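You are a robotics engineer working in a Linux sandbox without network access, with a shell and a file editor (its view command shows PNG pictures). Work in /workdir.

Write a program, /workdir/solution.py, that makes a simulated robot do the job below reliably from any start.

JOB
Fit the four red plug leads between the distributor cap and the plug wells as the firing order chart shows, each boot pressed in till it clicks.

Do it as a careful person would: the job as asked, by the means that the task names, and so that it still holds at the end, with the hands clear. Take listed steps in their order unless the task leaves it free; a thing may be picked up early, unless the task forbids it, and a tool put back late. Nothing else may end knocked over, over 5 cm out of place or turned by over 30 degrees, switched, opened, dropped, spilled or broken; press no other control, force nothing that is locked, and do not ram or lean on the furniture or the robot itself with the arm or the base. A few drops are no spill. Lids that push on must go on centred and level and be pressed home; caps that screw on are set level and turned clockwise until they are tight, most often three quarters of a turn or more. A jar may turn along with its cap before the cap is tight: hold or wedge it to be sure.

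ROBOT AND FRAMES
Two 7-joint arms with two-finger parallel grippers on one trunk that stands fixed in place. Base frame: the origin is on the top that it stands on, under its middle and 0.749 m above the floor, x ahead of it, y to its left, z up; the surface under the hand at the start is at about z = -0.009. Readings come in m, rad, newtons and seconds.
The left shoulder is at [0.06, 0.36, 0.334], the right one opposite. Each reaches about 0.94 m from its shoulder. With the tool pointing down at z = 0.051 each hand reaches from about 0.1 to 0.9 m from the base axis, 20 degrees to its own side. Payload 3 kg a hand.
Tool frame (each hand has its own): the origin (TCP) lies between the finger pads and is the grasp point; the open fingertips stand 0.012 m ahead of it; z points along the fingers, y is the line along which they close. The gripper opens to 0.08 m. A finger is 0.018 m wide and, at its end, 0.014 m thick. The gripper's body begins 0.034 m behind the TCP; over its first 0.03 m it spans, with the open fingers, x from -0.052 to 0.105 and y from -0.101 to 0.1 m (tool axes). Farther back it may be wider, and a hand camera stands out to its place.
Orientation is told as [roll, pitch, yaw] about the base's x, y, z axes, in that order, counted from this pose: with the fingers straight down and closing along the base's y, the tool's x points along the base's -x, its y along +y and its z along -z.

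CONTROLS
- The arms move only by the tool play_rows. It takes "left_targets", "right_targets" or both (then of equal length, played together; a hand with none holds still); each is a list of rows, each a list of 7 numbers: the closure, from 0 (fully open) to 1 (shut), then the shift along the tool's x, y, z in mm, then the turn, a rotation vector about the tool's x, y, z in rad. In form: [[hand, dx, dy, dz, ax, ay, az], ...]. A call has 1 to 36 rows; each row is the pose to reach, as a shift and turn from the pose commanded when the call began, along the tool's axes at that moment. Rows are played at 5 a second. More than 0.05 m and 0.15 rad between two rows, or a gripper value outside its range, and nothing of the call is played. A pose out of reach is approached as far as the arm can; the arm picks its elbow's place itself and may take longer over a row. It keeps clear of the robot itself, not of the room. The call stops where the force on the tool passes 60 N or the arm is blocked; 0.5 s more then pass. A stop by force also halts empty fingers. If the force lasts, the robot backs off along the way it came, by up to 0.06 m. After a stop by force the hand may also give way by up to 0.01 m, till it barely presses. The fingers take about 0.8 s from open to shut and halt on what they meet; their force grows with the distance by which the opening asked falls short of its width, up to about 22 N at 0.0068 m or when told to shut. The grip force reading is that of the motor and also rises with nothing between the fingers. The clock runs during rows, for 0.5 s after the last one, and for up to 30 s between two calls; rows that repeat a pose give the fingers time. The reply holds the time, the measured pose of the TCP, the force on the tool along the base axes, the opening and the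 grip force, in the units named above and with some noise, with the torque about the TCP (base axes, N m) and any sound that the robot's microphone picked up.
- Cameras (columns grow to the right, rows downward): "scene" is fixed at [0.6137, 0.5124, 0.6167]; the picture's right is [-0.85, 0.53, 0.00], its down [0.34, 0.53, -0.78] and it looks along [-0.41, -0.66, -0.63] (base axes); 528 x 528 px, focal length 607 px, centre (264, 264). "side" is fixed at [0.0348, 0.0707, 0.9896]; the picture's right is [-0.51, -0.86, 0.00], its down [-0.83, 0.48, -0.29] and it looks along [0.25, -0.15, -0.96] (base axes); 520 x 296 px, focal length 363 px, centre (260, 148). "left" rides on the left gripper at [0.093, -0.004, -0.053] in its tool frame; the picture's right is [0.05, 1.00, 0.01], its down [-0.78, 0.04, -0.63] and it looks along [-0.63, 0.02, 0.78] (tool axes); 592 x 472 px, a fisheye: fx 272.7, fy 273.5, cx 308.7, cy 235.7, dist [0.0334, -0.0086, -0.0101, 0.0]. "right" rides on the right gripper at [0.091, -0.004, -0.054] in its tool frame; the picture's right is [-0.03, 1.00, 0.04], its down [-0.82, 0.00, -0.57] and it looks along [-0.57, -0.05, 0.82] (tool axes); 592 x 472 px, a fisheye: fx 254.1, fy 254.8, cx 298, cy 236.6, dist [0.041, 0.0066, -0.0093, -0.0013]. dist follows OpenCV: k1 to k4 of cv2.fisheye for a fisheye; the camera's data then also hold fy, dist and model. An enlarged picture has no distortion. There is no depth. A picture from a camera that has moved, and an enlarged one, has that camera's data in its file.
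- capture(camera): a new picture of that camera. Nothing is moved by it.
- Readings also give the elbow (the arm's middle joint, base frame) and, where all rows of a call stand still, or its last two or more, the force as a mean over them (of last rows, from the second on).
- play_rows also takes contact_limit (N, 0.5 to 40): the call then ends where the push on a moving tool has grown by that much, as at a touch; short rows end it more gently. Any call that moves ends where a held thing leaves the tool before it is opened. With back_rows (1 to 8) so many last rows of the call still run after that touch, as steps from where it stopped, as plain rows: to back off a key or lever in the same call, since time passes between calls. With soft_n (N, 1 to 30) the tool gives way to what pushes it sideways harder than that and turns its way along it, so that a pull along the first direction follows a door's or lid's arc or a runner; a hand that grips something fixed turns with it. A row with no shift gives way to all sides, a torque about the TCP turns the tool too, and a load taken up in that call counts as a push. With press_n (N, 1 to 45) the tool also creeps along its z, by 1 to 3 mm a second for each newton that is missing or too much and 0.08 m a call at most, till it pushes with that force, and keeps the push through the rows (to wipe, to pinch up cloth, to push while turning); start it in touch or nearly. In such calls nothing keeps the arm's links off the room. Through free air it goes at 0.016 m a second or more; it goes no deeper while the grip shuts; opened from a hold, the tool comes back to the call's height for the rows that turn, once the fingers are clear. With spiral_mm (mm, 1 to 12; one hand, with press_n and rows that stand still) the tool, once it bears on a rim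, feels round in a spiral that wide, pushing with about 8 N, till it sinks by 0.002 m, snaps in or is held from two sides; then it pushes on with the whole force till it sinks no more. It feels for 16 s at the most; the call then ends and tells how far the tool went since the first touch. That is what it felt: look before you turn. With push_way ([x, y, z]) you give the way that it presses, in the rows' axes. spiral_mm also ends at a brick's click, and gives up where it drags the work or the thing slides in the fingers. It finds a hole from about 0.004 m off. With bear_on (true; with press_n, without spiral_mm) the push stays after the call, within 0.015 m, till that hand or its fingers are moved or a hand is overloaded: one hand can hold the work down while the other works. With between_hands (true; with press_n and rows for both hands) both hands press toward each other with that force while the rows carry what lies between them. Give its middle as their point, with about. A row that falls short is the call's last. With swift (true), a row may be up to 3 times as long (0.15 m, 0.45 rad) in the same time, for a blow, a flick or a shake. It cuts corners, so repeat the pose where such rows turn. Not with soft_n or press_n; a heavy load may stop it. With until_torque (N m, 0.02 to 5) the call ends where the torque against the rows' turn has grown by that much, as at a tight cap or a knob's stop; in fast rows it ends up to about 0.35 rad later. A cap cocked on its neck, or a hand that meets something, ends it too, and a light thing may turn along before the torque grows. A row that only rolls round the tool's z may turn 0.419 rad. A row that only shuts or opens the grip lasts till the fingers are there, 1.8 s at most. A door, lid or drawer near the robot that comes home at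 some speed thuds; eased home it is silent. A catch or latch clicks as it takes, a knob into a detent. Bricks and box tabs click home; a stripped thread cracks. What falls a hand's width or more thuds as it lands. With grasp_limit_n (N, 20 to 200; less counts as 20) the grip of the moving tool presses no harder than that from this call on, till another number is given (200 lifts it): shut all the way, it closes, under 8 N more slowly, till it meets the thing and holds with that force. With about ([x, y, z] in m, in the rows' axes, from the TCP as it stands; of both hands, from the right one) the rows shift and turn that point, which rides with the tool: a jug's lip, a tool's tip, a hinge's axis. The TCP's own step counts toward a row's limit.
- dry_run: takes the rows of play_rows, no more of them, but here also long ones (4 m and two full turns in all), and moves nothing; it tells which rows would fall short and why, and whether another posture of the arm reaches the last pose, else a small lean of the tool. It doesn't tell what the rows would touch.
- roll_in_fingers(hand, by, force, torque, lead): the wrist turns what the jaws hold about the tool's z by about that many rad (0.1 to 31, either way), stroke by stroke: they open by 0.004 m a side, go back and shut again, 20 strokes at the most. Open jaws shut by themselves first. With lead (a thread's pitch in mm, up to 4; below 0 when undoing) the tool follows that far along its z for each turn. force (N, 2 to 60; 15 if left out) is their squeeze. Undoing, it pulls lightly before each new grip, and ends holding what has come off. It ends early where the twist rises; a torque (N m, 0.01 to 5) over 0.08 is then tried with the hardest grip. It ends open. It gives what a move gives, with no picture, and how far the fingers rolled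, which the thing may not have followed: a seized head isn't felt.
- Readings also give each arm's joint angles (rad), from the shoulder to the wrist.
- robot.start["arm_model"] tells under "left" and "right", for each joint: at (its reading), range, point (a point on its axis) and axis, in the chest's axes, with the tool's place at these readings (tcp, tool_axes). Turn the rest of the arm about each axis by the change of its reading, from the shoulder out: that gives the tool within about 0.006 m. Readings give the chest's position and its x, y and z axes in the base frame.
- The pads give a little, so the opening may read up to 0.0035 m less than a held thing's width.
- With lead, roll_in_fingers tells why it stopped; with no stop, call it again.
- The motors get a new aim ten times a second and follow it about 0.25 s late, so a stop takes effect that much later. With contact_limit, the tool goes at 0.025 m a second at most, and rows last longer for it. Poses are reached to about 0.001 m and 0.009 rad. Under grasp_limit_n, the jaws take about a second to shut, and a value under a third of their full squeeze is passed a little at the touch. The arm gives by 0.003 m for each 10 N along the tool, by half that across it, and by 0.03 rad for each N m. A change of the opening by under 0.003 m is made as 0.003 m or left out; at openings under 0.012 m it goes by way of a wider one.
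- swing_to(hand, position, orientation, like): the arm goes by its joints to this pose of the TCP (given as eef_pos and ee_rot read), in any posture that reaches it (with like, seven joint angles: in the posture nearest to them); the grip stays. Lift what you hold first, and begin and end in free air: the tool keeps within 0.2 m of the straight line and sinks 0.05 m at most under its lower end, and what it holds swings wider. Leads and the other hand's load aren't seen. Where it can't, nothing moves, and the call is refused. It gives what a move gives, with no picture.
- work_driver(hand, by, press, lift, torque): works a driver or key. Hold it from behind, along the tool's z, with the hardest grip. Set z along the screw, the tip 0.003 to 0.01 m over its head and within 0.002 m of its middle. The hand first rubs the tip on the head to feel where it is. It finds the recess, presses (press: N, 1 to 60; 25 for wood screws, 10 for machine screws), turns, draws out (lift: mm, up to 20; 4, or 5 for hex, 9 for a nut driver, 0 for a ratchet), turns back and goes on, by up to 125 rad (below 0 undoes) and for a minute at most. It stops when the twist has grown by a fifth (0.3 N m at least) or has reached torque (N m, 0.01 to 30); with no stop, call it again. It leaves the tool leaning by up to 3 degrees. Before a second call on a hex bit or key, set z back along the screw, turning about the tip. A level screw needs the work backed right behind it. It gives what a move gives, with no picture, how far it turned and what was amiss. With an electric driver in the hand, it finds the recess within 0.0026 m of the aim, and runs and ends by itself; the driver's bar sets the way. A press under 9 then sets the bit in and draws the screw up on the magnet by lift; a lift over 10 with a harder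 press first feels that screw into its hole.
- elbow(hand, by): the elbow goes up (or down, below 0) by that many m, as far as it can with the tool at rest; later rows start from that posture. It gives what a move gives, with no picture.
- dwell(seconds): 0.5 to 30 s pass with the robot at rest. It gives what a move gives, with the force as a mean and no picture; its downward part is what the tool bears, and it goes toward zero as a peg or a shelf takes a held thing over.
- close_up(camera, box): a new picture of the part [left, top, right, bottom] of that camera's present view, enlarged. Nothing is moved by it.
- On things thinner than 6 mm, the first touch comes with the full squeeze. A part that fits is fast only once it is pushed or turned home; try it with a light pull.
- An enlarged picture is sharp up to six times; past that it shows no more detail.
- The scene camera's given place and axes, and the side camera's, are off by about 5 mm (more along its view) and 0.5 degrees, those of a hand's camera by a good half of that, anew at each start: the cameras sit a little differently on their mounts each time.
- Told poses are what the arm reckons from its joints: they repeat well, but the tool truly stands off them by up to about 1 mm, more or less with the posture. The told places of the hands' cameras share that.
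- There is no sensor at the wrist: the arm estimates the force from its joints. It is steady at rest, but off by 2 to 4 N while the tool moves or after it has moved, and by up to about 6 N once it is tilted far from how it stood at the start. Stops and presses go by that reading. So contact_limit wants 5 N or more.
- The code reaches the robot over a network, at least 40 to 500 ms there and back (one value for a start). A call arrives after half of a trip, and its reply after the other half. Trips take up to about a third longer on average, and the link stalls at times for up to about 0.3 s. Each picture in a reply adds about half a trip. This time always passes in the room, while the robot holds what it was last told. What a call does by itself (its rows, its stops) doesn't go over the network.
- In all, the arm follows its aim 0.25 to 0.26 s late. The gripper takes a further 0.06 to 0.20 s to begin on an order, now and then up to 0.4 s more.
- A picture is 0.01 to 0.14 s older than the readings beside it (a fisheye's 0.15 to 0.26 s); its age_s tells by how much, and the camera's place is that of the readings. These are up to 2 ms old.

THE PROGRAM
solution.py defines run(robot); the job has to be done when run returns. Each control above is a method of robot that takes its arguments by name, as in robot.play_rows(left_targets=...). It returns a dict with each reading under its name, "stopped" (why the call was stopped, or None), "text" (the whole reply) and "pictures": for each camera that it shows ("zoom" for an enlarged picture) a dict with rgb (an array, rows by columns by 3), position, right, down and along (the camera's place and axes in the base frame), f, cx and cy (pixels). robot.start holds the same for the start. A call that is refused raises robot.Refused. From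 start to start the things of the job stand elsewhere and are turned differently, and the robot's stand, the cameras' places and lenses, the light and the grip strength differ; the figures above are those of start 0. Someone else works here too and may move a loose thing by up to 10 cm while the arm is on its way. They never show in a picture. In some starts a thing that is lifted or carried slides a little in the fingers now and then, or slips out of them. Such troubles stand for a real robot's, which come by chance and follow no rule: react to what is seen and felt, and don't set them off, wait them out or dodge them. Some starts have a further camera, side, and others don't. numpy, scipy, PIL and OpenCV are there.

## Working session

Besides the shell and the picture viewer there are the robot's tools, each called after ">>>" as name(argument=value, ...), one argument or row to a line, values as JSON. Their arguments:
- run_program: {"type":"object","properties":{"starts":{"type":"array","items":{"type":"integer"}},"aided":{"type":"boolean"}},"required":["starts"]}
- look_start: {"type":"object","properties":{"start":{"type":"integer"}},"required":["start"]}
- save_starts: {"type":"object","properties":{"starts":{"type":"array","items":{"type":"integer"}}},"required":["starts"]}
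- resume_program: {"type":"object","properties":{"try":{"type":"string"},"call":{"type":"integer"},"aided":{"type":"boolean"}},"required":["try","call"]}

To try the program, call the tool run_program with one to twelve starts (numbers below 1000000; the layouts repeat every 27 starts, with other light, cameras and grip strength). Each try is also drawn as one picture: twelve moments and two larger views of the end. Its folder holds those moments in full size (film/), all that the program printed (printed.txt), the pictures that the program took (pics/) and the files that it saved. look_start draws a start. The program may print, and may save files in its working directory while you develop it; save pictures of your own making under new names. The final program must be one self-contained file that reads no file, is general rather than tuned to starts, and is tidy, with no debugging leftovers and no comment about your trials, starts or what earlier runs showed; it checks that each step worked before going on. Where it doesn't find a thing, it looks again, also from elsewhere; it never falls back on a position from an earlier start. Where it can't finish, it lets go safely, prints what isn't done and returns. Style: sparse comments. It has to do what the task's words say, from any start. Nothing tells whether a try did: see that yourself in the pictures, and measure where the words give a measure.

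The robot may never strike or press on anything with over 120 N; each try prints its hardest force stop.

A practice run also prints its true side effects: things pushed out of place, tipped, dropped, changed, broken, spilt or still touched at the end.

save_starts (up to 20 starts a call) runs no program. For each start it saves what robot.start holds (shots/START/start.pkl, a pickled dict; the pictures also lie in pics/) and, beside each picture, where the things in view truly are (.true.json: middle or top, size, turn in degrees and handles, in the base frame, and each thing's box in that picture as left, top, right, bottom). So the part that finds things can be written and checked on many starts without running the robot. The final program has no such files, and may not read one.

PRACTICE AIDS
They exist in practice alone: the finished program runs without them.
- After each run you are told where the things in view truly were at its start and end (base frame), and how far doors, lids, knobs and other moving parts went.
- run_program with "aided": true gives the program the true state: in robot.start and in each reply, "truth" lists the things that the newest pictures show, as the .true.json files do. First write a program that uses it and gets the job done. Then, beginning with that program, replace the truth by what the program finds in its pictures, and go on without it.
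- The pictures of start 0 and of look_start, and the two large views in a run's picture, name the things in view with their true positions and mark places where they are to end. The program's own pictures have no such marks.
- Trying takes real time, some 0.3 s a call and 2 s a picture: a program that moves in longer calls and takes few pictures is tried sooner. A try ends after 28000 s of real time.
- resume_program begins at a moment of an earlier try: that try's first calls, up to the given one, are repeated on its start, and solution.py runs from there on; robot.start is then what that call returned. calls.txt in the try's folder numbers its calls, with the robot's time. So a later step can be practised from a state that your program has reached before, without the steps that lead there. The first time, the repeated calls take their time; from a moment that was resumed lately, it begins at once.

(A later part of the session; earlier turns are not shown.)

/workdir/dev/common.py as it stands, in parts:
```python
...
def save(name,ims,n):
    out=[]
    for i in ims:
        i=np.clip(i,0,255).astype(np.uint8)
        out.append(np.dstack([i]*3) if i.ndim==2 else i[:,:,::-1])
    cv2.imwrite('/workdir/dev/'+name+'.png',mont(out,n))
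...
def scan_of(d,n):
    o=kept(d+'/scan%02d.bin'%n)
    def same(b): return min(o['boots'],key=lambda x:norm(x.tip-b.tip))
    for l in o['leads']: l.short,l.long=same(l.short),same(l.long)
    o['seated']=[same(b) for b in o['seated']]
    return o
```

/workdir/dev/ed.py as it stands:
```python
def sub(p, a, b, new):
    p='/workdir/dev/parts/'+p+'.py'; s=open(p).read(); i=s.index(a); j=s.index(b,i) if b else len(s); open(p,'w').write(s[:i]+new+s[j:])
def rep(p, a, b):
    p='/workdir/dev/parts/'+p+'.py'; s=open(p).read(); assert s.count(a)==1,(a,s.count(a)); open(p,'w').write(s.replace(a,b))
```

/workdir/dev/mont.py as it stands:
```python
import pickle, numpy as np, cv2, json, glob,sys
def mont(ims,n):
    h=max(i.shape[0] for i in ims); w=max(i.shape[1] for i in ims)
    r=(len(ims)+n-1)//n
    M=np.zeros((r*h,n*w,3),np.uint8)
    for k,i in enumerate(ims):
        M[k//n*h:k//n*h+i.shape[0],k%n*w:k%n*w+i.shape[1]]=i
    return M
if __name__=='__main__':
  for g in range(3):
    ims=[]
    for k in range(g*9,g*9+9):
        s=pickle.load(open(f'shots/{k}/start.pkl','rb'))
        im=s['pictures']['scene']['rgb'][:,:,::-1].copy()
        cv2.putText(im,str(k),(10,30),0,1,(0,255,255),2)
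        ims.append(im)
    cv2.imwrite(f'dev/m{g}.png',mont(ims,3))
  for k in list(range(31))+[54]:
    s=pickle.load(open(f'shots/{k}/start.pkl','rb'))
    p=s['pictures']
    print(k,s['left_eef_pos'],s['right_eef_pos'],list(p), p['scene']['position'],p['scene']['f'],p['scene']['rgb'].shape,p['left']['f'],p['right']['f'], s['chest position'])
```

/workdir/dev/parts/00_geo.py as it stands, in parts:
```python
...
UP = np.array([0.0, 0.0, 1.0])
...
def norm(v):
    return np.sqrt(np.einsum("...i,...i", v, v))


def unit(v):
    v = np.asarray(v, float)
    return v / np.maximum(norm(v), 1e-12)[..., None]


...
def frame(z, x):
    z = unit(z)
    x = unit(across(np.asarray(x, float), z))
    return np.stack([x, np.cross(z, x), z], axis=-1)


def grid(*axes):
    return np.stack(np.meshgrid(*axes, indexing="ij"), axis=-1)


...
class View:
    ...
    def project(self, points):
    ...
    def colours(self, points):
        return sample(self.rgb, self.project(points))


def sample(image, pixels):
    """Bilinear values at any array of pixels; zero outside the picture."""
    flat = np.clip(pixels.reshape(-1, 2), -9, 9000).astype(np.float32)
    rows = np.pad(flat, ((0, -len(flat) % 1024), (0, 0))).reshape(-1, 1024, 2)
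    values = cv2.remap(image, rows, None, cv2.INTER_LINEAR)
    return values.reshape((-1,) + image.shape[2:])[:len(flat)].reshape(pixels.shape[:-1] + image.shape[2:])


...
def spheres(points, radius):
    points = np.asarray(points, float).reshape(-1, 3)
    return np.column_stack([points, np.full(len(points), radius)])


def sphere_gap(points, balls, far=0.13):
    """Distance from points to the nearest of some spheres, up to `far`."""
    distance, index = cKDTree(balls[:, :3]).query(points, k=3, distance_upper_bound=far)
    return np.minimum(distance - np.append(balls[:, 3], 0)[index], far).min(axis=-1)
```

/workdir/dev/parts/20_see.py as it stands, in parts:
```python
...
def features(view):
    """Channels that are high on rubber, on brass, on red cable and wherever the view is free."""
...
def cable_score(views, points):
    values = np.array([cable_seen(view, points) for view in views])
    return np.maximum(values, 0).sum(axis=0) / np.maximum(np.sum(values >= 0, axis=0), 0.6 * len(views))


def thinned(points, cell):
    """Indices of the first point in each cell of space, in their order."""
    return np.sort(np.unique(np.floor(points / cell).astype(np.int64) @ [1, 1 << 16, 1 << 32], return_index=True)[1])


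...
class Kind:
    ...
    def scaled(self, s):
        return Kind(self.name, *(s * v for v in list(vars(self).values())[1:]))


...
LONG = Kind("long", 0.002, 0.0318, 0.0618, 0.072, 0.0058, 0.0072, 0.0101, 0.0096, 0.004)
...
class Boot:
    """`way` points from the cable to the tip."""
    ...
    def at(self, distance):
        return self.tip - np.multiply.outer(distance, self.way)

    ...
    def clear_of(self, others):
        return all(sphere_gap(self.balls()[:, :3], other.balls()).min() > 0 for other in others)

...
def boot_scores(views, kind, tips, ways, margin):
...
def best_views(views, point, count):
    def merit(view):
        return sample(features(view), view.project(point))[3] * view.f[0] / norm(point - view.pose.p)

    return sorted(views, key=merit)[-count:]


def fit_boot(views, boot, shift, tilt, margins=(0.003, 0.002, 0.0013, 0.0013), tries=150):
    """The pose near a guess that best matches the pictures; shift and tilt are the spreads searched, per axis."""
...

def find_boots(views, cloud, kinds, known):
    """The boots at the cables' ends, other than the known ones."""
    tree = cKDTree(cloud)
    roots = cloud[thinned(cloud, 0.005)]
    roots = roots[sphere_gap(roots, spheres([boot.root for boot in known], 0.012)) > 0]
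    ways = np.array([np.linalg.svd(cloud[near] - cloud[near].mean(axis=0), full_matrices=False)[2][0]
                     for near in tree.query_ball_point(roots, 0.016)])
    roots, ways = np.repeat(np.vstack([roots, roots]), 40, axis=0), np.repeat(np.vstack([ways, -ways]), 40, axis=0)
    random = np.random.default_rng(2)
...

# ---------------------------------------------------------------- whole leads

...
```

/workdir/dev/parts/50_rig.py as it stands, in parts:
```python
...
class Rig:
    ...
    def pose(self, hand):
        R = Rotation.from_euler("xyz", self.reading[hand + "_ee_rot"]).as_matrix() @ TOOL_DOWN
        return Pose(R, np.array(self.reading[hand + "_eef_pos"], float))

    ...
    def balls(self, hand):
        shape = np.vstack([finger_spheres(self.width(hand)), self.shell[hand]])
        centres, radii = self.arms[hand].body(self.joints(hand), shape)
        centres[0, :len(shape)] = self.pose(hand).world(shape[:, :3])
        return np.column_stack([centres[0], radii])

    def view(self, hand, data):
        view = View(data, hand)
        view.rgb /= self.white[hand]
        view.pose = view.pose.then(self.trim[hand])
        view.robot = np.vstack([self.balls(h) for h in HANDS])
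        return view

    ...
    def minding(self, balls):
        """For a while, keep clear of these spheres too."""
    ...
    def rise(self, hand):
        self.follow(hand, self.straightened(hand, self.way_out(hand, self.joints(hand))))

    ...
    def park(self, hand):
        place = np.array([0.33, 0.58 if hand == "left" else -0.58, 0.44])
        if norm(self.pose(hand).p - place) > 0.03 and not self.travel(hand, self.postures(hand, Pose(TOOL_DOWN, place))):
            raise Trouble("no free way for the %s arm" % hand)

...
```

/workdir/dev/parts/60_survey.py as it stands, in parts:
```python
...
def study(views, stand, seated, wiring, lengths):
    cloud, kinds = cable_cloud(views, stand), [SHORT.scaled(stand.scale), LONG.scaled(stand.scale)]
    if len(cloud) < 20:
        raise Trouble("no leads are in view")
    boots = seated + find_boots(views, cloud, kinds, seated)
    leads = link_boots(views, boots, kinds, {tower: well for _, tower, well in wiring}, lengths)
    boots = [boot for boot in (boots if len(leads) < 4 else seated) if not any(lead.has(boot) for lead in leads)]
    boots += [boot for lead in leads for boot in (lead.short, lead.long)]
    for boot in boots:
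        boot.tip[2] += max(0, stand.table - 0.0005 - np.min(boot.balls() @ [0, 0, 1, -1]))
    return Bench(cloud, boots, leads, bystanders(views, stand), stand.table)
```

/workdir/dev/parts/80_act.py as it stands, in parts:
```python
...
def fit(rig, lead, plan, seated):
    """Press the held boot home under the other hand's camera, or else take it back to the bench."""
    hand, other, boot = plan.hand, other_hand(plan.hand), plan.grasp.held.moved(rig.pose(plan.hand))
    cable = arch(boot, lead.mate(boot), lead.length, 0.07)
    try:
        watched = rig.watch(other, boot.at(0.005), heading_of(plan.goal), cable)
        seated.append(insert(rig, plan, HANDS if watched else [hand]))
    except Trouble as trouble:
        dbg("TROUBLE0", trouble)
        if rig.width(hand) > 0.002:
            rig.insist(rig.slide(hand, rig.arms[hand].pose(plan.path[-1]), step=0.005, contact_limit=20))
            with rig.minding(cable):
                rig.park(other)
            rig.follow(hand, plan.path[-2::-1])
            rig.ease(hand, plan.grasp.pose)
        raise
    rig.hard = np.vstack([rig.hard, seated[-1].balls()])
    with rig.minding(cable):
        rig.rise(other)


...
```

View /workdir/dev/v.png

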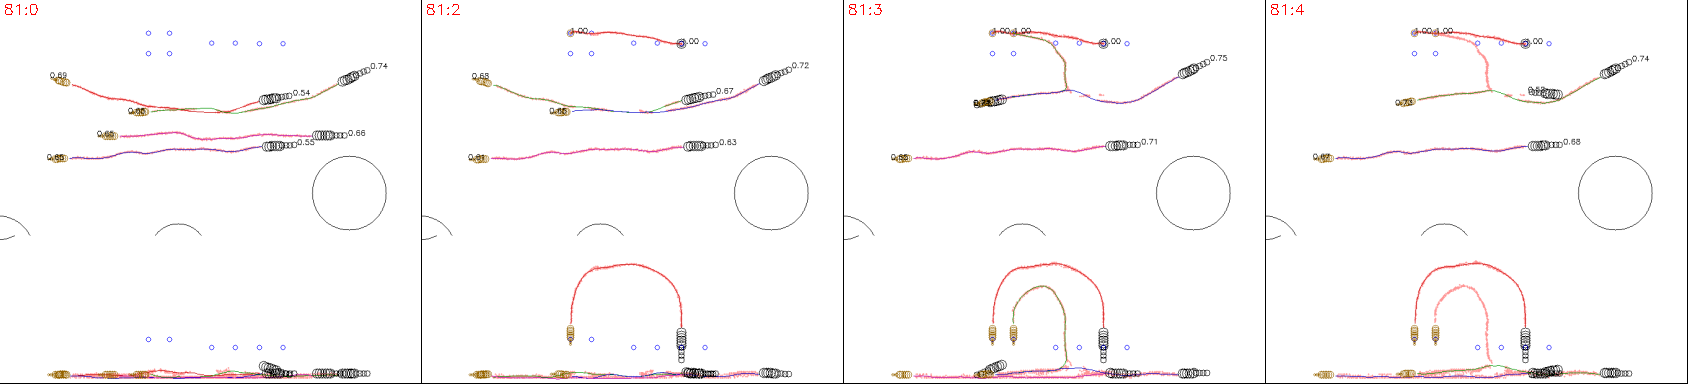

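```bash
cd /workdir && sed -n 1,240p dev/parts/20_see.py; cat > dev/e6.py <<'E'
exec(open('/workdir/dev/common.py').read())
d,n=sys.argv[1].split(':'); o=scan_of('runs/'+d,int(n)); c=np.array([float(x) for x in sys.argv[2:5]]); R=float(sys.argv[5])
ims=[]
for v in o['views']:
    A=frame(c-v.pose.p,[0,-1,0]); g=np.linspace(-R,R,520); h=np.linspace(-R*.4,R*.4,208)
    im=v.colours(c+grid(h,g)[...,::-1]@A[:,:2].T); ims.append(255*(np.clip(im,0,255)/255)**.7)
save('v',ims,2)
for b in o['boots']: print(b.kind.name,b.tip.round(3),b.way.round(2),round(float(b.score),2))
E
python3 dev/e6.py 025_start81:4 0.29 -0.2 0.01 0.14
```

```text
# ---------------------------------------------------------------- cables

CABLE_RADIUS = 0.0035
RIDGE_SCALES = np.array([1.6, 2.6, 4.2, 6.8])


def fused(wide, enlarged):
    """One picture with the field of the first and the detail of the second."""
    axes = dict(zip(("right", "down", "along"), wide.pose.R.T))
    view = View(dict(axes, rgb=0, position=wide.pose.p, f=400, cx=420, cy=350, model="fisheye", dist=[0]), wide.camera)
    points = view.pose.p + view.rays(grid(np.arange(640), np.arange(840))[..., ::-1])
    pixels = enlarged.project(points)
    view.rgb = np.where(enlarged.shows(pixels)[..., None], sample(enlarged.rgb, pixels), wide.colours(points))
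    view.robot = wide.robot
    return view


def unhidden(view):
    """Mask of the pixels that the robot does not cover."""
    rows, columns = view.rgb.shape[:2]
    pixels = grid(np.arange(3.5, rows, 8), np.arange(3.5, columns, 8))[..., ::-1]
    centres, radii = view.robot[:, :3] - view.pose.p, view.robot[:, 3]
    ahead = norm(centres) > radii + 0.015
    covered = view.rays(pixels) @ centres[ahead].T > np.sqrt(norm(centres[ahead]) ** 2 - radii[ahead] ** 2)
    return cv2.resize(np.float32(view.shows(pixels) & ~covered.any(axis=-1)), (columns, rows))


def features(view):
    """Channels that are high on rubber, on brass, on red cable and wherever the view is free."""
    if view.maps is None:
        r, g, b = np.moveaxis(view.rgb, -1, 0)
        light = view.rgb.max(axis=-1) + 1.5 * np.maximum(0, blur(g - (r + b) / 2, 1))
        brass = 0.85 * g - b - 0.5 * np.maximum(0, r - 1.35 * g) - np.maximum(0, g - r)
        view.maps = np.dstack([-light, np.maximum(brass, 0), np.maximum(r - 1.2 * np.maximum(g, b), 0) / 3, unhidden(view)])
    return view.maps


def ridges(view):
    """How much each pixel looks like the middle of a red cable, at four apparent widths; -1 where hidden."""
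    if view.ridges is None:
        red, free = features(view)[..., 2], features(view)[..., 3]
        red, layers = red * 46 / max(np.percentile(red, 99.7), 20), []
        for sigma in RIDGE_SCALES:
            smooth = blur(red, sigma)
            xx, yy, xy = (cv2.Sobel(smooth, -1, *order) / 4 for order in ((2, 0), (0, 2), (1, 1)))
            bend = sigma ** 2 * (np.hypot((xx - yy) / 2, xy) - (xx + yy) / 2)
            layers.append(np.where(free > 0.9, np.tanh(np.maximum(bend, 0) / 11) * ramp(red, 8, 20), -1))
        view.ridges = np.dstack(layers).astype(np.float32)
    return view.ridges


def cable_seen(view, points):
    values = sample(ridges(view) + 1, view.project(points)) - 1
    size = 0.65 * CABLE_RADIUS * view.f[0] / norm(points - view.pose.p)
    layer = np.searchsorted(np.sqrt(RIDGE_SCALES[1:] * RIDGE_SCALES[:-1]), size)
    return np.take_along_axis(values, layer[..., None], axis=-1)[..., 0]


def cable_score(views, points):
    values = np.array([cable_seen(view, points) for view in views])
    return np.maximum(values, 0).sum(axis=0) / np.maximum(np.sum(values >= 0, axis=0), 0.6 * len(views))


def thinned(points, cell):
    """Indices of the first point in each cell of space, in their order."""
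    return np.sort(np.unique(np.floor(points / cell).astype(np.int64) @ [1, 1 << 16, 1 << 32], return_index=True)[1])


def cable_cloud(views, stand):
    """Points on the cables' middle lines."""
    heights = stand.table + np.arange(0.001, 0.33, 0.0025)
    found, scores = [], []
    for view in views:
        ridge = ridges(view)[..., :3].max(axis=-1)
        pixels = np.argwhere((ridge > 0.5) & (ridge > ndimage.maximum_filter(ridge, 3) - 0.02))[::3, ::-1]
        rays = view.rays(pixels)
        rays = rays[rays[:, 2] < -0.3]
        points = view.pose.p + rays[:, None] * ((heights - view.pose.p[2]) / rays[:, 2:])[..., None]
        misses = np.zeros(points.shape[:2])
        for other in views:
            alive = misses < 2
            misses[alive] += np.abs(cable_seen(other, points[alive])) < 0.1 if alive.any() else 0
        score = np.zeros(points.shape[:2])
        if np.any(misses < 2):
            score[misses < 2] = cable_score(views, points[misses < 2])
        found.append(points[np.arange(len(points)), score.argmax(axis=1)])
        scores.append(score.max(axis=1))
    found, scores = np.vstack(found), np.concatenate(scores)
    found = found[np.argsort(-scores)[:np.sum(scores > 0.55)]]
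    found = found[stand_distance(found, stand) > 0.001]
    found = found[thinned(found, 0.003)]
    return found[cKDTree(found).query_ball_point(found, 0.012, return_length=True) > 3]


# ---------------------------------------------------------------- boots

@dataclass
class Kind:
    """A boot's outline: where its chamfer, plug, body and cone end, counted from the tip, and their radii."""
    name: str
    chamfer: float
    plug: float
    body: float
    length: float
    tip_radius: float
    plug_radius: float
    radius: float
    cone_radius: float
    root_radius: float

    def scaled(self, s):
        return Kind(self.name, *(s * v for v in list(vars(self).values())[1:]))


SHORT = Kind("short", 0.002, 0.0133, 0.035, 0.0462, 0.0022, 0.0036, 0.0078, 0.007, 0.00405)
LONG = Kind("long", 0.002, 0.0318, 0.0618, 0.072, 0.0058, 0.0072, 0.0101, 0.0096, 0.004)


@dataclass(eq=False)
class Boot:
    """`way` points from the cable to the tip."""
    kind: Kind
    tip: np.ndarray
    way: np.ndarray
    score: float = 0.0
    hole: int = None

    @property
    def seated(self):
        return self.hole is not None

    def at(self, distance):
        return self.tip - np.multiply.outer(distance, self.way)

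    @property
    def root(self):
        return self.at(self.kind.length)

    @property
    def middle(self):
        return self.at((self.kind.plug + self.kind.body) / 2)

    def balls(self):
        k = self.kind
        plug = np.linspace(k.plug_radius, k.plug, 4)
        body = np.linspace(k.plug + 0.004, k.body, 6)
        return np.vstack([spheres(self.at(plug), k.plug_radius), spheres(self.at(body), k.radius)])

    def clear_of(self, others):
        return all(sphere_gap(self.balls()[:, :3], other.balls()).min() > 0 for other in others)

    def moved(self, pose):
        return Boot(self.kind, pose.world(self.tip), pose.R @ self.way, self.score)


def outline(kind, tips, ways, eye, margin, density=1):
    """Points just inside and outside the edges that boots show to an eye, and the channel that tells them apart."""
    k = kind
    ahead = np.sum((tips - eye) * ways, axis=1)[:, None]
    toward = across(eye - tips, ways)
    reach = np.maximum(norm(toward), 1e-3)[:, None]
    toward = toward / reach
    sideways = np.cross(ways, toward)
    plug = int(k.name == "short")
    slope = (k.root_radius - k.cone_radius) / (k.length - k.body)
    sides = [(t, k.plug_radius, 0, plug) for t in np.linspace(1.5 * k.chamfer, 0.75 * k.plug, density * (4 - plug))]
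    sides += [(t, k.radius, 0, 0) for t in np.linspace(k.plug + 0.001, k.body - 0.001, 5 * density)]
    sides += [(k.length - d, k.root_radius - slope * d, slope, 0) for d in np.linspace(0, 0.009, density + 2)[1:-1]]
    sides += [(k.length + 0.006, CABLE_RADIUS, 0, 2)]
    edges = [(t, r, np.clip((r + m * (ahead - t)) / reach, -1, 1), 0, 1, channel) for t, r, m, channel in sides]
    behind = np.sign(ahead - k.plug)
    blunt = np.abs(ahead) > reach
    edges += [(k.chamfer * blunt, np.where(blunt, k.plug_radius, k.tip_radius), np.sign(ahead) * c, -1, 0, plug)
              for c in (0.99, 0.85)]
    edges += [(k.plug, k.radius, behind * (0.5 + 0.2 * plug), -1, 0.3, 0)]
    edges += [(k.length, k.root_radius, c + 0 * ahead, -1, 0, 2) for c in (0.99, 0.93)]
    edges += [(k.plug, np.where(behind > 0, k.radius, k.plug_radius), 0.98 + 0 * ahead, 1, 0, 1)] * plug
    t, r, cos, along, out, channel = (np.hstack([np.broadcast_to(v, ahead.shape) for v in column] * 2)[..., None]
                                      for column in zip(*edges))
    sin = np.sqrt(1 - cos ** 2) * np.repeat([1, -1], len(edges))[:, None]
    radial = cos * toward[:, None] + sin * sideways[:, None]
    points = tips[:, None] - t * ways[:, None] + r * radial
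    step = margin * (out * radial - along * ways[:, None])
    return np.stack([points - step, points + step]), channel[0, :, 0]


def boot_scores(views, kind, tips, ways, margin):
    total = count = 0
    for view in views:
        sigma = max(0.7, round(0.6 * margin * view.f[0] / np.median(norm(tips - view.pose.p))))
        if sigma not in view.soft:
            view.soft[sigma] = blur(features(view), sigma)
        points, channel = outline(kind, tips, ways, view.pose.p, margin)
        values = sample(view.soft[sigma], view.project(points))
        inner, outer = values[:, :, np.arange(len(channel)), channel]
        contrast = np.maximum((inner - outer) / (np.abs(inner - outer) + 6), -0.3)
        contrast = np.where(channel == 0, np.minimum(contrast, ramp(inner, -130, -80)), contrast)
        contrast -= (channel != 2) * ramp(values[0, ..., 2], 15, 35) * 0.5
        free = values[..., 3].min(axis=0)
        total = total + np.mean(free * contrast + (1 - free) * 0.1, axis=1)
        count = count + np.mean(free + (1 - free) * 0.3, axis=1)
    return total / count


def best_views(views, point, count):
    def merit(view):
        return sample(features(view), view.project(point))[3] * view.f[0] / norm(point - view.pose.p)

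    return sorted(views, key=merit)[-count:]


def fit_boot(views, boot, shift, tilt, margins=(0.003, 0.002, 0.0013, 0.0013), tries=150):
    """The pose near a guess that best matches the pictures; shift and tilt are the spreads searched, per axis."""
    random = np.random.default_rng(1)
    half = boot.kind.length / 2
    mean = np.concatenate([boot.at(half), boot.way])
    root = np.diag(np.concatenate([np.broadcast_to(shift, 3), np.broadcast_to(tilt, 3)]))
    covariance = root @ root
    for margin in np.repeat(margins, 2):
        x = np.vstack([mean, random.multivariate_normal(mean, covariance, tries)])
        x[:, 3:] = unit(x[:, 3:])
        scores = boot_scores(views, boot.kind, x[:, :3] + half * x[:, 3:], x[:, 3:], margin)
        best = x[np.argsort(-scores)[:12]]
        covariance = 0.85 * (best - mean).T @ (best - mean) / len(best) + 0.1 * covariance
        mean, tries = best.mean(axis=0), min(tries, 150)
    way = unit(mean[3:])
    tip = mean[:3] + half * way
    return Boot(boot.kind, tip, way, boot_scores(views, boot.kind, tip[None], way[None], margins[-1])[0])


def true_edges(view, boot, reach):
    """Where the picture has the boot's edges, within `reach` of its outline: pixels, normals and weights."""
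    points, channel = outline(boot.kind, boot.tip[None], boot.way[None], view.pose.p, reach, 4)
    inner, outer = view.project(points[:, 0])
    share, rows = np.linspace(0, 1, 61), np.arange(len(inner))
    pixels = inner[:, None] + share[:, None] * (outer - inner)[:, None]
    pace = 60 / norm(outer - inner)[:, None]
    signal = sample(blur(features(view), 1.2), pixels)[rows, :, channel]
short [ 0.439 -0.056  0.055] [-0. -0. -1.] 1.0
long [ 0.291 -0.22  -0.004] [ 0.25  0.95 -0.19] 0.52
short [ 0.446 -0.015  0.055] [-0. -0. -1.] 1.0
long [ 0.388 -0.231  0.02 ] [-0. -0. -1.] 1.0
short [ 0.309  0.048 -0.001] [-0.05  1.   -0.02] 0.73
long [ 0.317 -0.438  0.   ] [ 0.28 -0.96 -0.02] 0.74
short [ 0.229  0.23  -0.002] [0.11 0.99 0.  ] 0.67
long [ 0.175 -0.273 -0.   ] [-0.11 -0.99 -0.02] 0.68
```

View /workdir/dev/v.png

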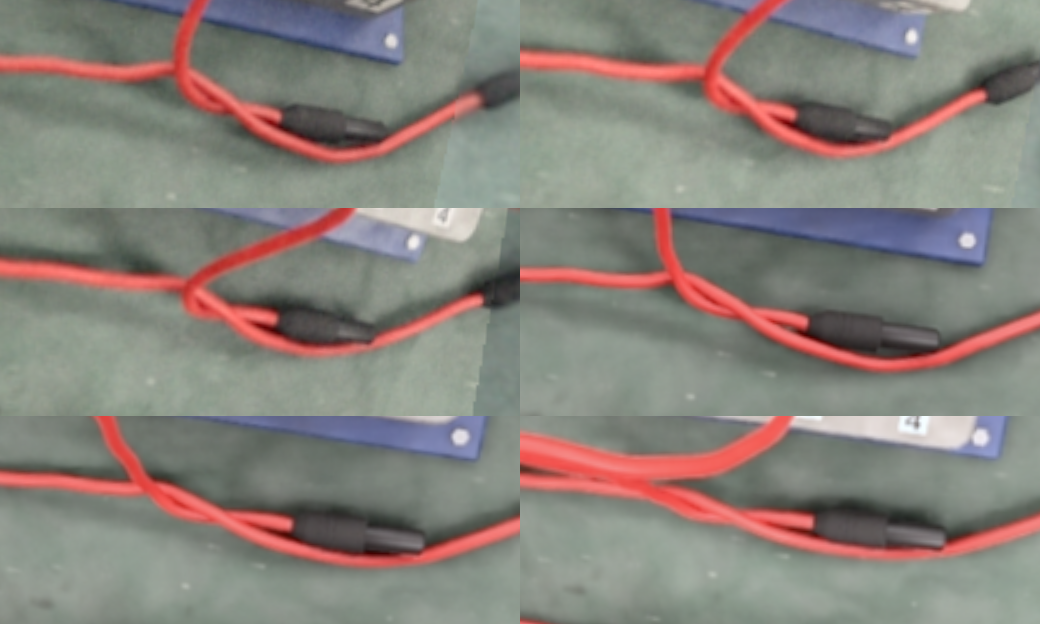

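```bash
cd /workdir && awk '/^PLAN 3/{f=1} /^SCAN 8/{f=0} f' runs/025_start78/dbg.txt | grep -v -E "^PRESS|capture|close_up" | tail -44 | head -41| sed -E 's/ +/ /g; s/stopped in.*//; s/F \[[^]]*\]//' | cut -c1-130; sed -n 60,100p dev/common.py; cat dev/d5.py
```

```text
#233 swing_to right 437.2 [0.5948, 0.0195, 0.3386]  w 0.06 q [ 0.59 0.6 -0.1 1.17 0.34 1.73 -2.35] dq 0.01
HELD 2 0.43 tip [-0. -1.5 0.1] tilt [ 0.1 -0.6]
#236 dry_run 
#237 play_rows left 443.0 [0.439, -0.0766, 0.1189]  w 0.0213 q [ 0.45 1.17 0.96 1.3 -1.17 2.14 -3.36] 
#238 play_rows left 450.4 [0.4396, -0.0769, 0.0808]  w 0.0213 q [ 0.48 1.23 0.92 1.26 -1.18 2.1 -3.35] the left tool went since th
#239 play_rows left 451.8 [0.4396, -0.0769, 0.0808]  w 0.0303 q [ 0.48 1.23 0.92 1.26 -1.18 2.1 -3.35] 
#240 play_rows left 454.1 [0.4351, -0.1068, 0.0969]  w 0.0303 q [ 0.59 1.25 0.9 1.11 -1.18 2.15 -3.4 ] 
#241 play_rows left 455.7 [0.4352, -0.1079, 0.097]  w 0.0603 q [ 0.6 1.26 0.9 1.1 -1.18 2.15 -3.41] 
#242 play_rows left 459.2 [0.4341, -0.1506, 0.1393]  w 0.0603 q [ 0.81 1.32 0.84 0.73 -1.22 2.26 -3.58] 
#243 swing_to left 460.9 [0.4546, -0.1377, 0.1618]  w 0.0603 q [ 0.86 1.32 0.75 0.67 -1.29 2.32 -3.59] dq 0.03
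#244 swing_to left 462.0 [0.4644, -0.1294, 0.1799]  w 0.0603 q [ 0.88 1.31 0.7 0.65 -1.33 2.36 -3.59] dq 0.05
#245 swing_to left 463.1 [0.4746, -0.1207, 0.2054]  w 0.0603 q [ 0.92 1.31 0.63 0.61 -1.38 2.41 -3.59] dq 0.07
#246 swing_to left 464.1 [0.4798, -0.1145, 0.2266]  w 0.0603 q [ 0.94 1.3 0.58 0.58 -1.42 2.44 -3.59] dq 0.09
#247 swing_to left 465.1 [0.481, -0.1099, 0.2487]  w 0.0603 q [ 0.98 1.31 0.52 0.52 -1.46 2.49 -3.6 ] dq 0.12
#248 swing_to left 466.6 [0.4585, -0.0927, 0.3568]  w 0.0603 q [ 1.06 1.31 0.37 0.4 -1.71 2.69 -3.57] dq 0.12
#249 swing_to right 472.7 [0.4128, -0.003, 0.4073]  w 0.06 q [ 1.51 0.1 -0.82 1.74 0.2 1.72 0.43] dq 0.11
TROUBLE the cameras could not be brought over the bench
#252 swing_to right 505.8 [0.2439, 0.0392, 0.6178]  w 0.06 q [ 1.21 -0.48 -0.17 1.92 0.29 1.42 0.17] dq 0.01
#253 swing_to right 507.8 [0.2652, -0.1564, 0.501]  w 0.06 q [ 0.78 -0.94 -0.03 2.45 0.04 1.48 -0.36] dq 0.01
#256 swing_to right 511.7 [0.3278, -0.0115, 0.6348]  w 0.06 q [ 0.79 -0.25 0.03 1.56 0.18 1.84 0.43] dq 0.04
#257 swing_to right 513.5 [0.4352, 0.001, 0.4091]  w 0.06 q [0.56 0.17 0.13 1.62 0.17 1.8 0.73] dq 0.01
#260 swing_to right 549.1 [0.6201, -0.2195, 0.449]  w 0.06 q [-1.84 -0.42 1.76 1.56 0.56 1.68 0.75] dq 0.04
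#261 swing_to right 551.6 [0.5672, -0.0761, 0.3652]  w 0.06 q [-2.48 -0.68 2.66 1.07 0.58 2.22 0.37] dq 0.14
TROUBLE the cameras could not be brought over the bench
#264 swing_to right 556.5 [0.4168, 0.0146, 0.7474]  w 0.06 q [-1.14 -0.4 1.58 0.89 0.06 1.91 0.9 ] dq 0.04
#265 swing_to right 558.9 [0.4462, -0.047, 0.702]  w 0.06 q [-0.44 0.01 1.12 1.09 0.03 1.94 0.96] dq 0.11
#266 swing_to right 561.3 [0.4278, 0.068, 0.4108]  w 0.06 q [ 0.5 0.44 0.43 1.27 -0.01 1.98 1.03] dq 0.01
#269 swing_to right 594.0 [0.4969, 0.0294, 0.393]  w 0.06 q [0.44 0.59 0.34 1.07 0.06 2.1 0.4 ] dq 0.01
TROUBLE the cameras could not be brought over the bench
#272 swing_to right 598.1 [0.3915, -0.0651, 0.4229]  w 0.06 q [ 0.41 -0.21 0.19 2.04 0.28 1.58 0.82] dq 0.00
#275 swing_to right 630.5 [0.3998, 0.0258, 0.4122]  w 0.06 q [0.51 0.13 0.31 1.66 0.09 1.76 0.88] dq 0.10
TROUBLE the cameras could not be brought over the bench
#278 swing_to right 635.7 [0.4261, -0.1644, 0.6768]  w 0.06 q [ 1.33 -0.42 -0.68 1.52 0.04 1.86 1.27] dq 0.09
#279 swing_to right 638.5 [0.6003, -0.2337, 0.3672]  w 0.06 q [ 2.33 -1.03 -1.76 1.37 -0.09 1.95 1.74] dq 0.01
#282 swing_to left 643.3 [0.3814, 0.0571, 0.5956]  w 0.0603 q [ 0.7 -0.02 0.42 1.57 -0.83 2.19 -1.56] dq 0.02
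#283 swing_to left 647.0 [0.1873, 0.225, 0.4197]  w 0.0603 q [ 0.4 -1.36 0.35 2.74 0.14 1.68 0.48] dq 0.00
#286 swing_to left 650.6 [0.3987, 0.2764, 0.3642]  w 0.0603 q [ 0.17 -0.37 0.03 2.33 0.07 1.59 0.1 ] dq 0.01
#289 swing_to left 653.5 [0.507, 0.3649, 0.3658]  w 0.0603 q [ 0.04 0.14 -0.14 1.78 0.16 1.94 -0.18] dq 0.10
#292 swing_to right 657.1 [0.419, -0.1587, 0.5778]  w 0.06 q [ 1.58 -0.71 -0.88 1.88 0.04 1.66 1.34] dq 0.13
#293 swing_to right 659.4 [0.2528, -0.0494, 0.4376]  w 0.06 q [ 1.04 -0.62 -0.02 2.39 -0.03 1.37 1.12] dq 0.04
#296 swing_to right 662.3 [0.4228, -0.0524, 0.4018]  w 0.06 q [ 0.56 -0.04 0.04 1.9 0.25 1.64 0.65] dq 0.00
    return start,out
load=light_load
def topview(o,extra=(),W=760,H=480):
    """stand-local plot: right=-y, up=+x; and a side plot"""
    S=o['stand']; im=np.full((H+280,W,3),255,np.uint8); k=800
    def P(p): l=S.pose.local(np.asarray(p)); return [(int(W/2-k*l[1]),int(130-k*l[0])),(int(W/2-k*l[1]),int(H+270-k*l[2]))]
    def dot(p,r,c,t=-1):
        for q in P(p): cv2.circle(im,q,max(1,int(r*k)),c,t)
    for b in extra: dot(b[:3],b[3],(170,170,170),1)
    for h in S.holes: dot(h,.006,(0,0,255),1)
    for p,r in (([0,0,0],.058),([.06,.36,0],.075),([.06,-.36,0],.075)): cv2.circle(im,P(p)[0],int(r*k),(0,0,0),1)
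    for p in o['cloud']: dot(p,.001,(255,150,150))
    for l,c in zip(o['leads'],[(200,0,0),(0,150,0),(0,0,200),(180,0,180)]):
        for j in (0,1): cv2.polylines(im,[np.array([P(p)[j] for p in l.line])],False,c,1)
    for b in o['boots']:
        for x in b.balls(): dot(x[:3],x[3],(0,0,0) if b.kind.name=='long' else (150,100,0),1)
        cv2.putText(im,'%.2f'%b.score,P(b.tip)[0],0,.4,(0,0,0),1)
    return im
def bench_of(o): return Bench(o['cloud'],o['boots'],o['leads'],bystanders(o['views'],o['stand']),o['stand'].table)
def scan_of(d,n):
    o=kept(d+'/scan%02d.bin'%n)
    def same(b): return min(o['boots'],key=lambda x:norm(x.tip-b.tip))
    for l in o['leads']: l.short,l.long=same(l.short),same(l.long)
    o['seated']=[same(b) for b in o['seated']]
    return o
exec(open('/workdir/dev/common.py').read())
W=[(3,5,2),(4,6,3),(1,4,0),(2,7,1)]; ims=[]; LOG=[]
def dbg(*a): LOG.append(a)
for a in sys.argv[1:]:
    d,n=a.split(':')
    for n in n.split(','):
        o=scan_of('runs/'+d,int(n)); t=time.time(); LOG.clear()
        B=study(o['views'],o['stand'],o['seated'],W,[.393]*8)
        c=np.array(LOG[0][1])
        print(d,n,' '.join('%s%s(%.3f,%.1f)'%(l.short.hole,l.long.hole,l.length,B.burden(l)) for l in B.leads).replace('None','-'),np.min(c,axis=1).tolist(),[x[1:] for x in LOG[1:] if len(x[1])],'%.0fs'%(time.time()-t))
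        o.update(boots=B.boots,leads=B.leads,cloud=B.cloud); ims.append(cv2.resize(topview(o)[40:],None,fx=.62,fy=.62,interpolation=cv2.INTER_AREA))
save('v',ims,min(4,len(ims)))
```

```bash
cd /workdir && cat > /tmp/p.py <<'E'
exec(open('dev/ed.py').read())
rep('80_act','''    with rig.minding(cable):
        rig.rise(other)
''','''    with rig.minding(cable):
        rig.park(other)
''')
E
python3 /tmp/p.py; cat > dev/e7.py <<'E'
exec(open('/workdir/dev/common.py').read())
def dbg(*a): pass
for n in (3,4,5,6,7,8):
    o=scan_of('runs/025_start81',n); S=o['stand']; k=LONG.scaled(S.scale); V=o['views']
    w=unit(np.array([-.12,-1,-.1])); g=Boot(k,np.array([.278,-.253,.002])+w*k.length/2,w)
    b=fit_boot(best_views(V,g.tip,5),g,.004,.1,tries=1000); C=o['cloud']
    d=norm(C-b.root); i=np.argsort(d)[:4]
    near=C[norm(C-C[i[0]])<.016]; way=np.linalg.svd(near-near.mean(0))[2][0]
    print(n,'%.2f'%b.score,b.root,b.way.round(2),'cloud',((C[i]-b.root)@frame(b.way,UP)*1000).round().tolist(),'dir %.2f'%abs(way@b.way),'score along',cable_score(V,b.at(k.length+np.arange(0,.05,.006))).round(2))
E
python3 dev/e7.py
```

```text
3 0.66 [ 0.2844 -0.218  -0.001 ] [-0.14 -0.99 -0.03] cloud [[0.0, -0.0, -4.0], [-0.0, -1.0, -8.0], [2.0, -0.0, -8.0], [-0.0, -0.0, -10.0]] dir 0.64 score along [0.23 0.57 0.54 0.45 0.45 0.53 0.6  0.51 0.48]
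4 0.65 [ 0.2849 -0.2168  0.0012] [-0.14 -0.99 -0.04] cloud [[-2.0, -0.0, -5.0], [0.0, 0.0, -6.0], [3.0, -0.0, -6.0], [0.0, -0.0, -8.0]] dir 0.54 score along [0.35 0.59 0.55 0.5  0.5  0.55 0.59 0.5  0.46]
5 0.66 [ 0.2846 -0.2177  0.0008] [-0.14 -0.99 -0.05] cloud [[1.0, 11.0, -3.0], [-2.0, 12.0, -3.0], [1.0, 12.0, -5.0], [3.0, 12.0, -4.0]] dir 0.97 score along [0.13 0.54 0.52 0.48 0.47 0.5  0.6  0.53 0.43]
6 0.67 [ 0.2842 -0.2173 -0.0013] [-0.14 -0.99 -0.03] cloud [[0.0, -1.0, -6.0], [3.0, -2.0, -7.0], [0.0, -1.0, -9.0], [3.0, -1.0, -10.0]] dir 0.72 score along [0.24 0.58 0.53 0.42 0.42 0.47 0.57 0.52 0.49]
7 0.65 [ 0.2846 -0.2182  0.0005] [-0.15 -0.99 -0.06] cloud [[1.0, 0.0, -7.0], [3.0, -1.0, -7.0], [1.0, -1.0, -10.0], [3.0, -1.0, -11.0]] dir 0.58 score along [0.18 0.57 0.51 0.46 0.46 0.52 0.59 0.43 0.39]
8 0.66 [ 0.2844 -0.2182 -0.0002] [-0.14 -0.99 -0.04] cloud [[-1.0, 12.0, -2.0], [-3.0, 13.0, 1.0], [-1.0, 13.0, -1.0], [-1.0, 13.0, 1.0]] dir 0.98 score along [0.18 0.52 0.5  0.45 0.46 0.59 0.56 0.48 0.49]
```

```bash
cd /workdir && nproc && free -g | head -2 && cat > /tmp/p.py <<'E'
exec(open('dev/ed.py').read())
sub('20_see','def find_boots(','# ---------------------------------------------------------------- whole leads','''def boot_candidates(views, cloud, kinds, known, play):
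    """Boots that may begin within about `play` of a cable, other than the known ones."""
    tree = cKDTree(cloud)
    roots = cloud[thinned(cloud, 0.005)]
    roots = roots[sphere_gap(roots, spheres([boot.root for boot in known], 0.012)) > 0]
    ways = np.array([np.linalg.svd(cloud[near] - cloud[near].mean(axis=0), full_matrices=False)[2][0]
                     for near in tree.query_ball_point(roots, 0.016 + 2 * play)])
    roots, ways = np.repeat(np.vstack([roots, roots]), 40, axis=0), np.repeat(np.vstack([ways, -ways]), 40, axis=0)
    random = np.random.default_rng(2)
    roots = random.normal(roots + ways * random.uniform(0, 0.007, (len(ways), 1)), play)
    ways = unit(random.normal(ways, 0.2))
    cores = roots[:, None] + ways[:, None] * np.array([[0.006], [0.016], [0.028]])
    values = np.array([sample(features(view), view.project(cores)) for view in views])
    light = np.sum(np.minimum(-values[..., 0], 110) * values[..., 3], axis=(0, 2)) + 110
    keep = np.argsort(light / (values[..., 3].sum(axis=(0, 2)) + 1))[:2500]
    roots, ways = roots[keep], ways[keep]
    for kind in kinds:
        tips = roots + kind.length * ways
        scores = boot_scores(views, kind, tips, ways, 0.003)
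        for _ in range(10):
            k = scores.argmax()
            if scores[k] < 0.15:
                break
            near = best_views(views, tips[k], 5)
            fan = unit(ways[k] + random.normal(0, 0.15, (500, 3)))
            ends = roots[k] + random.normal(0, 0.0015, fan.shape) + kind.length * fan
            best = boot_scores(near, kind, ends, fan, 0.003).argmax()
            boot = fit_boot(near, Boot(kind, ends[best], fan[best]), 0.002, 0.08)
            if boot.score > 0.3:
                yield from (boot, fit_boot(near, Boot(kind, boot.root, -boot.way), 0.003, 0.1, tries=500))
            scores[norm(roots - roots[k]) + 0.02 * norm(ways - ways[k]) < 0.022] = -1


def find_boots(views, cloud, kinds, known):
    """The known boots and those at the cables' other ends."""
    boots = list(known)
    for play, least in ((0, 0.3), (0.006, 0.42)):
        candidates = boot_candidates(views, cloud, kinds, boots, play) if len(boots) < 8 else ()
        for boot in sorted(candidates, key=lambda boot: -boot.score):
            if boot.score > least and boot.clear_of(boots) and sum(other.kind.name == boot.kind.name for other in boots) < 4:
                boots.append(boot)
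    return boots


''')
rep('60_survey','boots = seated + find_boots(views, cloud, kinds, seated)','boots = find_boots(views, cloud, kinds, seated)')
E
python3 /tmp/p.py; python3 dev/d5.py 025_start81:3,4,5,6,7,8,9
```

```text
2
               total        used        free      shared  buff/cache   available
Mem:               3           0           2           0           0           3
025_start81 3 52(0.391,0.0) 6-(0.395,0.7) --(0.390,1.1) --(0.391,0.0) [0.05, 0.12, 0.13, 0.03] [] 12s
025_start81 4 52(0.392,0.0) 6-(0.392,0.7) --(0.390,1.1) --(0.391,0.0) [0.03, 0.12, 0.12, 0.06] [] 11s
025_start81 5 52(0.393,0.0) 6-(0.392,0.7) --(0.392,1.1) --(0.391,0.0) [0.04, 0.11, 0.13, 0.05] [] 12s
025_start81 6 52(0.391,0.0) --(0.391,1.1) --(0.392,0.0) 6-(0.389,0.0) [0.02, 0.55, 0.13, 0.05] [([[0.55]],), ('short', np.float64(0.100144316405651), 1.0)] 14s
025_start81 7 52(0.393,0.0) 6-(0.393,0.7) --(0.390,0.0) --(0.391,0.0) [0.03, 0.11, 0.14, 0.05] [] 12s
025_start81 8 52(0.391,0.0) 6-(0.439,0.0) --(0.393,1.4) --(0.392,0.0) [0.03, 0.41, 0.12, 0.03] [] 11s
025_start81 9 52(0.391,0.0) 6-(0.392,0.7) --(0.390,1.1) --(0.391,0.0) [0.03, 0.12, 0.11, 0.03] [] 11s
```

View /workdir/dev/v.png

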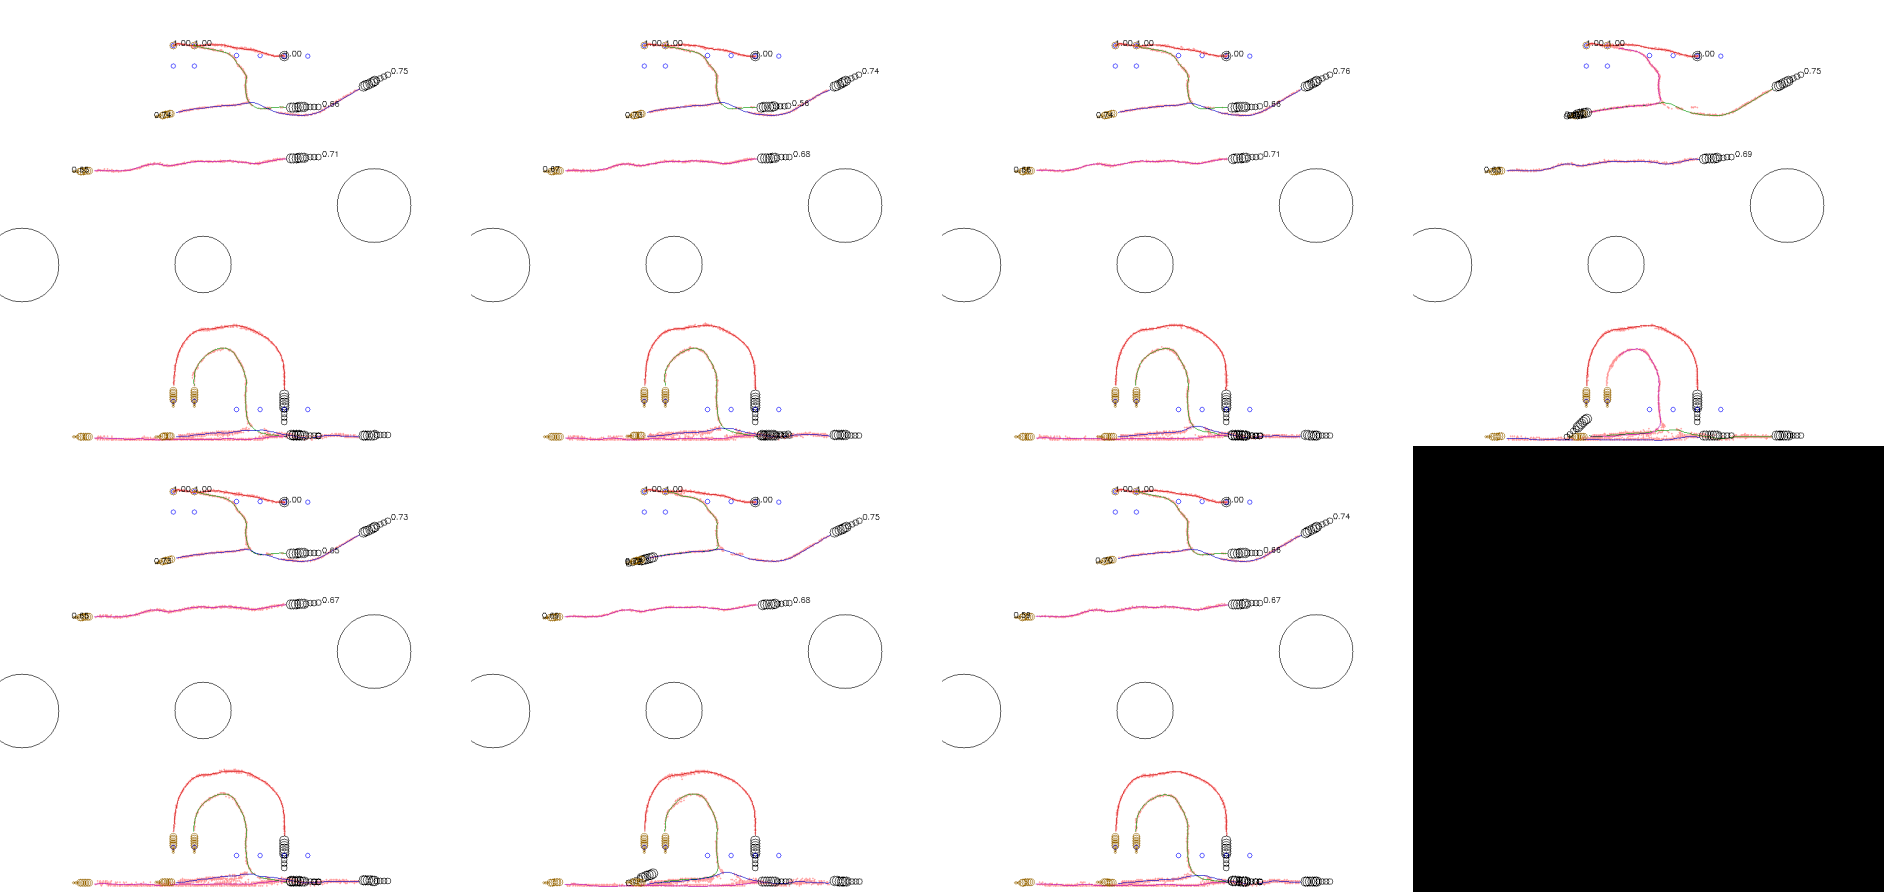

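```bash
cd /workdir && cat > /tmp/p.py <<'E'
exec(open('dev/ed.py').read())
sub('20_see','def find_boots(','# ---------------------------------------------------------------- whole leads','''def find_boots(views, cloud, kinds, known):
    """The known boots and those at the cables' other ends."""
    boots, candidates = known, []
    for play in (0, 0.006):
        sure = [boot for boot in boots if boot.score > 0.55]
        if len(sure) < 8:
            candidates += boot_candidates(views, cloud, kinds, sure, play)
        boots = list(known)
        for boot in sorted(candidates, key=lambda boot: -boot.score):
            if boot.score > 0.3 and boot.clear_of(boots) and sum(other.kind.name == boot.kind.name for other in boots) < 4:
                boots.append(boot)
    return boots


''')
rep('20_see','''        return all(sphere_gap(self.balls()[:, :3], other.balls()).min() > 0 for other in others)''','''        balls = self.balls()
        return all(np.all(sphere_gap(balls[:, :3], other.balls()) > 0.5 * balls[:, 3]) for other in others)''')
E
python3 /tmp/p.py; python3 dev/d5.py 025_start81:0,1,2,3,4,5,6,7,8,9
cat > dev/e8.py <<'E'
exec(open('/workdir/dev/common.py').read())
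W=[(3,5,2),(4,6,3),(1,4,0),(2,7,1)]
def dbg(*a): pass
for d in sys.argv[1:]:
    out=''
    for f in sorted(glob.glob(d+'/scan*.bin'))[:-1:2]:
        n=int(f[-6:-4]); o=scan_of(d,n)
        B=study(o['views'],o['stand'],o['seated'],W,[np.median([l.length for l in o['leads']])]*8)
        diff=[(b.kind.name[0],round(float(b.score),2)) for b in B.boots if min(norm(b.tip-x.tip) for x in o['boots'])>.004]
        gone=[(b.kind.name[0],round(float(b.score),2)) for b in o['boots'] if min(norm(b.tip-x.tip) for x in B.boots)>.004]
        out+=' %d:%d/%d'%(n,len(B.leads),len(o['leads']))+(' new%s gone%s'%(diff,gone) if diff or gone else '')
    print(d[5:],out,flush=True)
E
(OMP_NUM_THREADS=1 timeout 420 python3 dev/e8.py runs/024_start{65,66,68,70} > /tmp/a.txt &  OMP_NUM_THREADS=1 timeout 420 python3 dev/e8.py runs/020_start0 runs/025_start{76,79} runs/023_start56 > /tmp/b.txt; wait); cat /tmp/a.txt /tmp/b.txt
```

```text
025_start81 0 --(0.393,0.8) --(0.392,1.3) --(0.392,0.0) --(0.391,0.0) [0.18, 0.18, 0.03, 0.02] [] 14s
025_start81 1 5-(0.391,0.0) --(0.395,1.4) --(0.392,0.9) --(0.393,0.0) [0.02, 0.23, 0.28, 0.06] [] 14s
025_start81 2 52(0.391,0.0) --(0.393,0.0) --(0.393,1.3) --(0.392,0.0) [0.03, 0.22, 0.22, 0.07] [] 10s
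025_start81 3 52(0.391,0.0) 6-(0.395,0.7) --(0.390,1.1) --(0.391,0.0) [0.05, 0.12, 0.13, 0.03] [] 10s
025_start81 4 52(0.392,0.0) 6-(0.392,0.7) --(0.390,1.1) --(0.391,0.0) [0.03, 0.12, 0.12, 0.06] [] 10s
025_start81 5 52(0.393,0.0) 6-(0.392,0.7) --(0.392,1.1) --(0.391,0.0) [0.04, 0.11, 0.13, 0.05] [] 10s
025_start81 6 52(0.391,0.0) 6-(0.393,0.7) --(0.391,1.1) --(0.392,0.0) [0.02, 0.11, 0.13, 0.05] [] 13s
025_start81 7 52(0.393,0.0) 6-(0.393,0.7) --(0.390,0.0) --(0.391,0.0) [0.03, 0.11, 0.14, 0.05] [] 9s
025_start81 8 52(0.391,0.0) 6-(0.396,0.0) --(0.393,1.1) --(0.393,0.0) [0.03, 0.11, 0.12, 0.03] [] 13s
025_start81 9 52(0.391,0.0) 6-(0.392,0.7) --(0.390,1.1) --(0.391,0.0) [0.03, 0.12, 0.11, 0.03] [] 10s
024_start65  0:4/4 2:4/4 4:4/4 6:4/4 8:4/4
024_start66  0:4/4 2:4/4 4:4/4 6:4/4 8:4/4 10:4/4
024_start68  0:4/4 2:4/4 5:4/4 7:4/4 9:4/4
024_start70  0:4/4 2:4/4 4:4/4 new[('l', 0.38)] gone[('l', 0.45)] 6:4/4 8:4/4 10:4/4
020_start0  0:4/4 2:4/4 new[('l', 0.4)] gone[('l', 0.56)] 4:4/4 new[('s', 0.11)] gone[('s', 0.11)] 6:4/4 8:4/4 10:4/4 12:4/4 14:4/4 16:4/4 18:4/4 20:4/4 new[('l', -0.03)] gone[('l', 0.02)]
025_start76  0:4/4 2:4/4 4:4/4 6:4/4 8:4/4 10:4/4
025_start79  0:4/4 2:4/4 4:4/4 6:4/4 8:4/4
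023_start56  0:4/4 2:4/4 4:4/4 6:4/4 8:4/4 10:4/4
```

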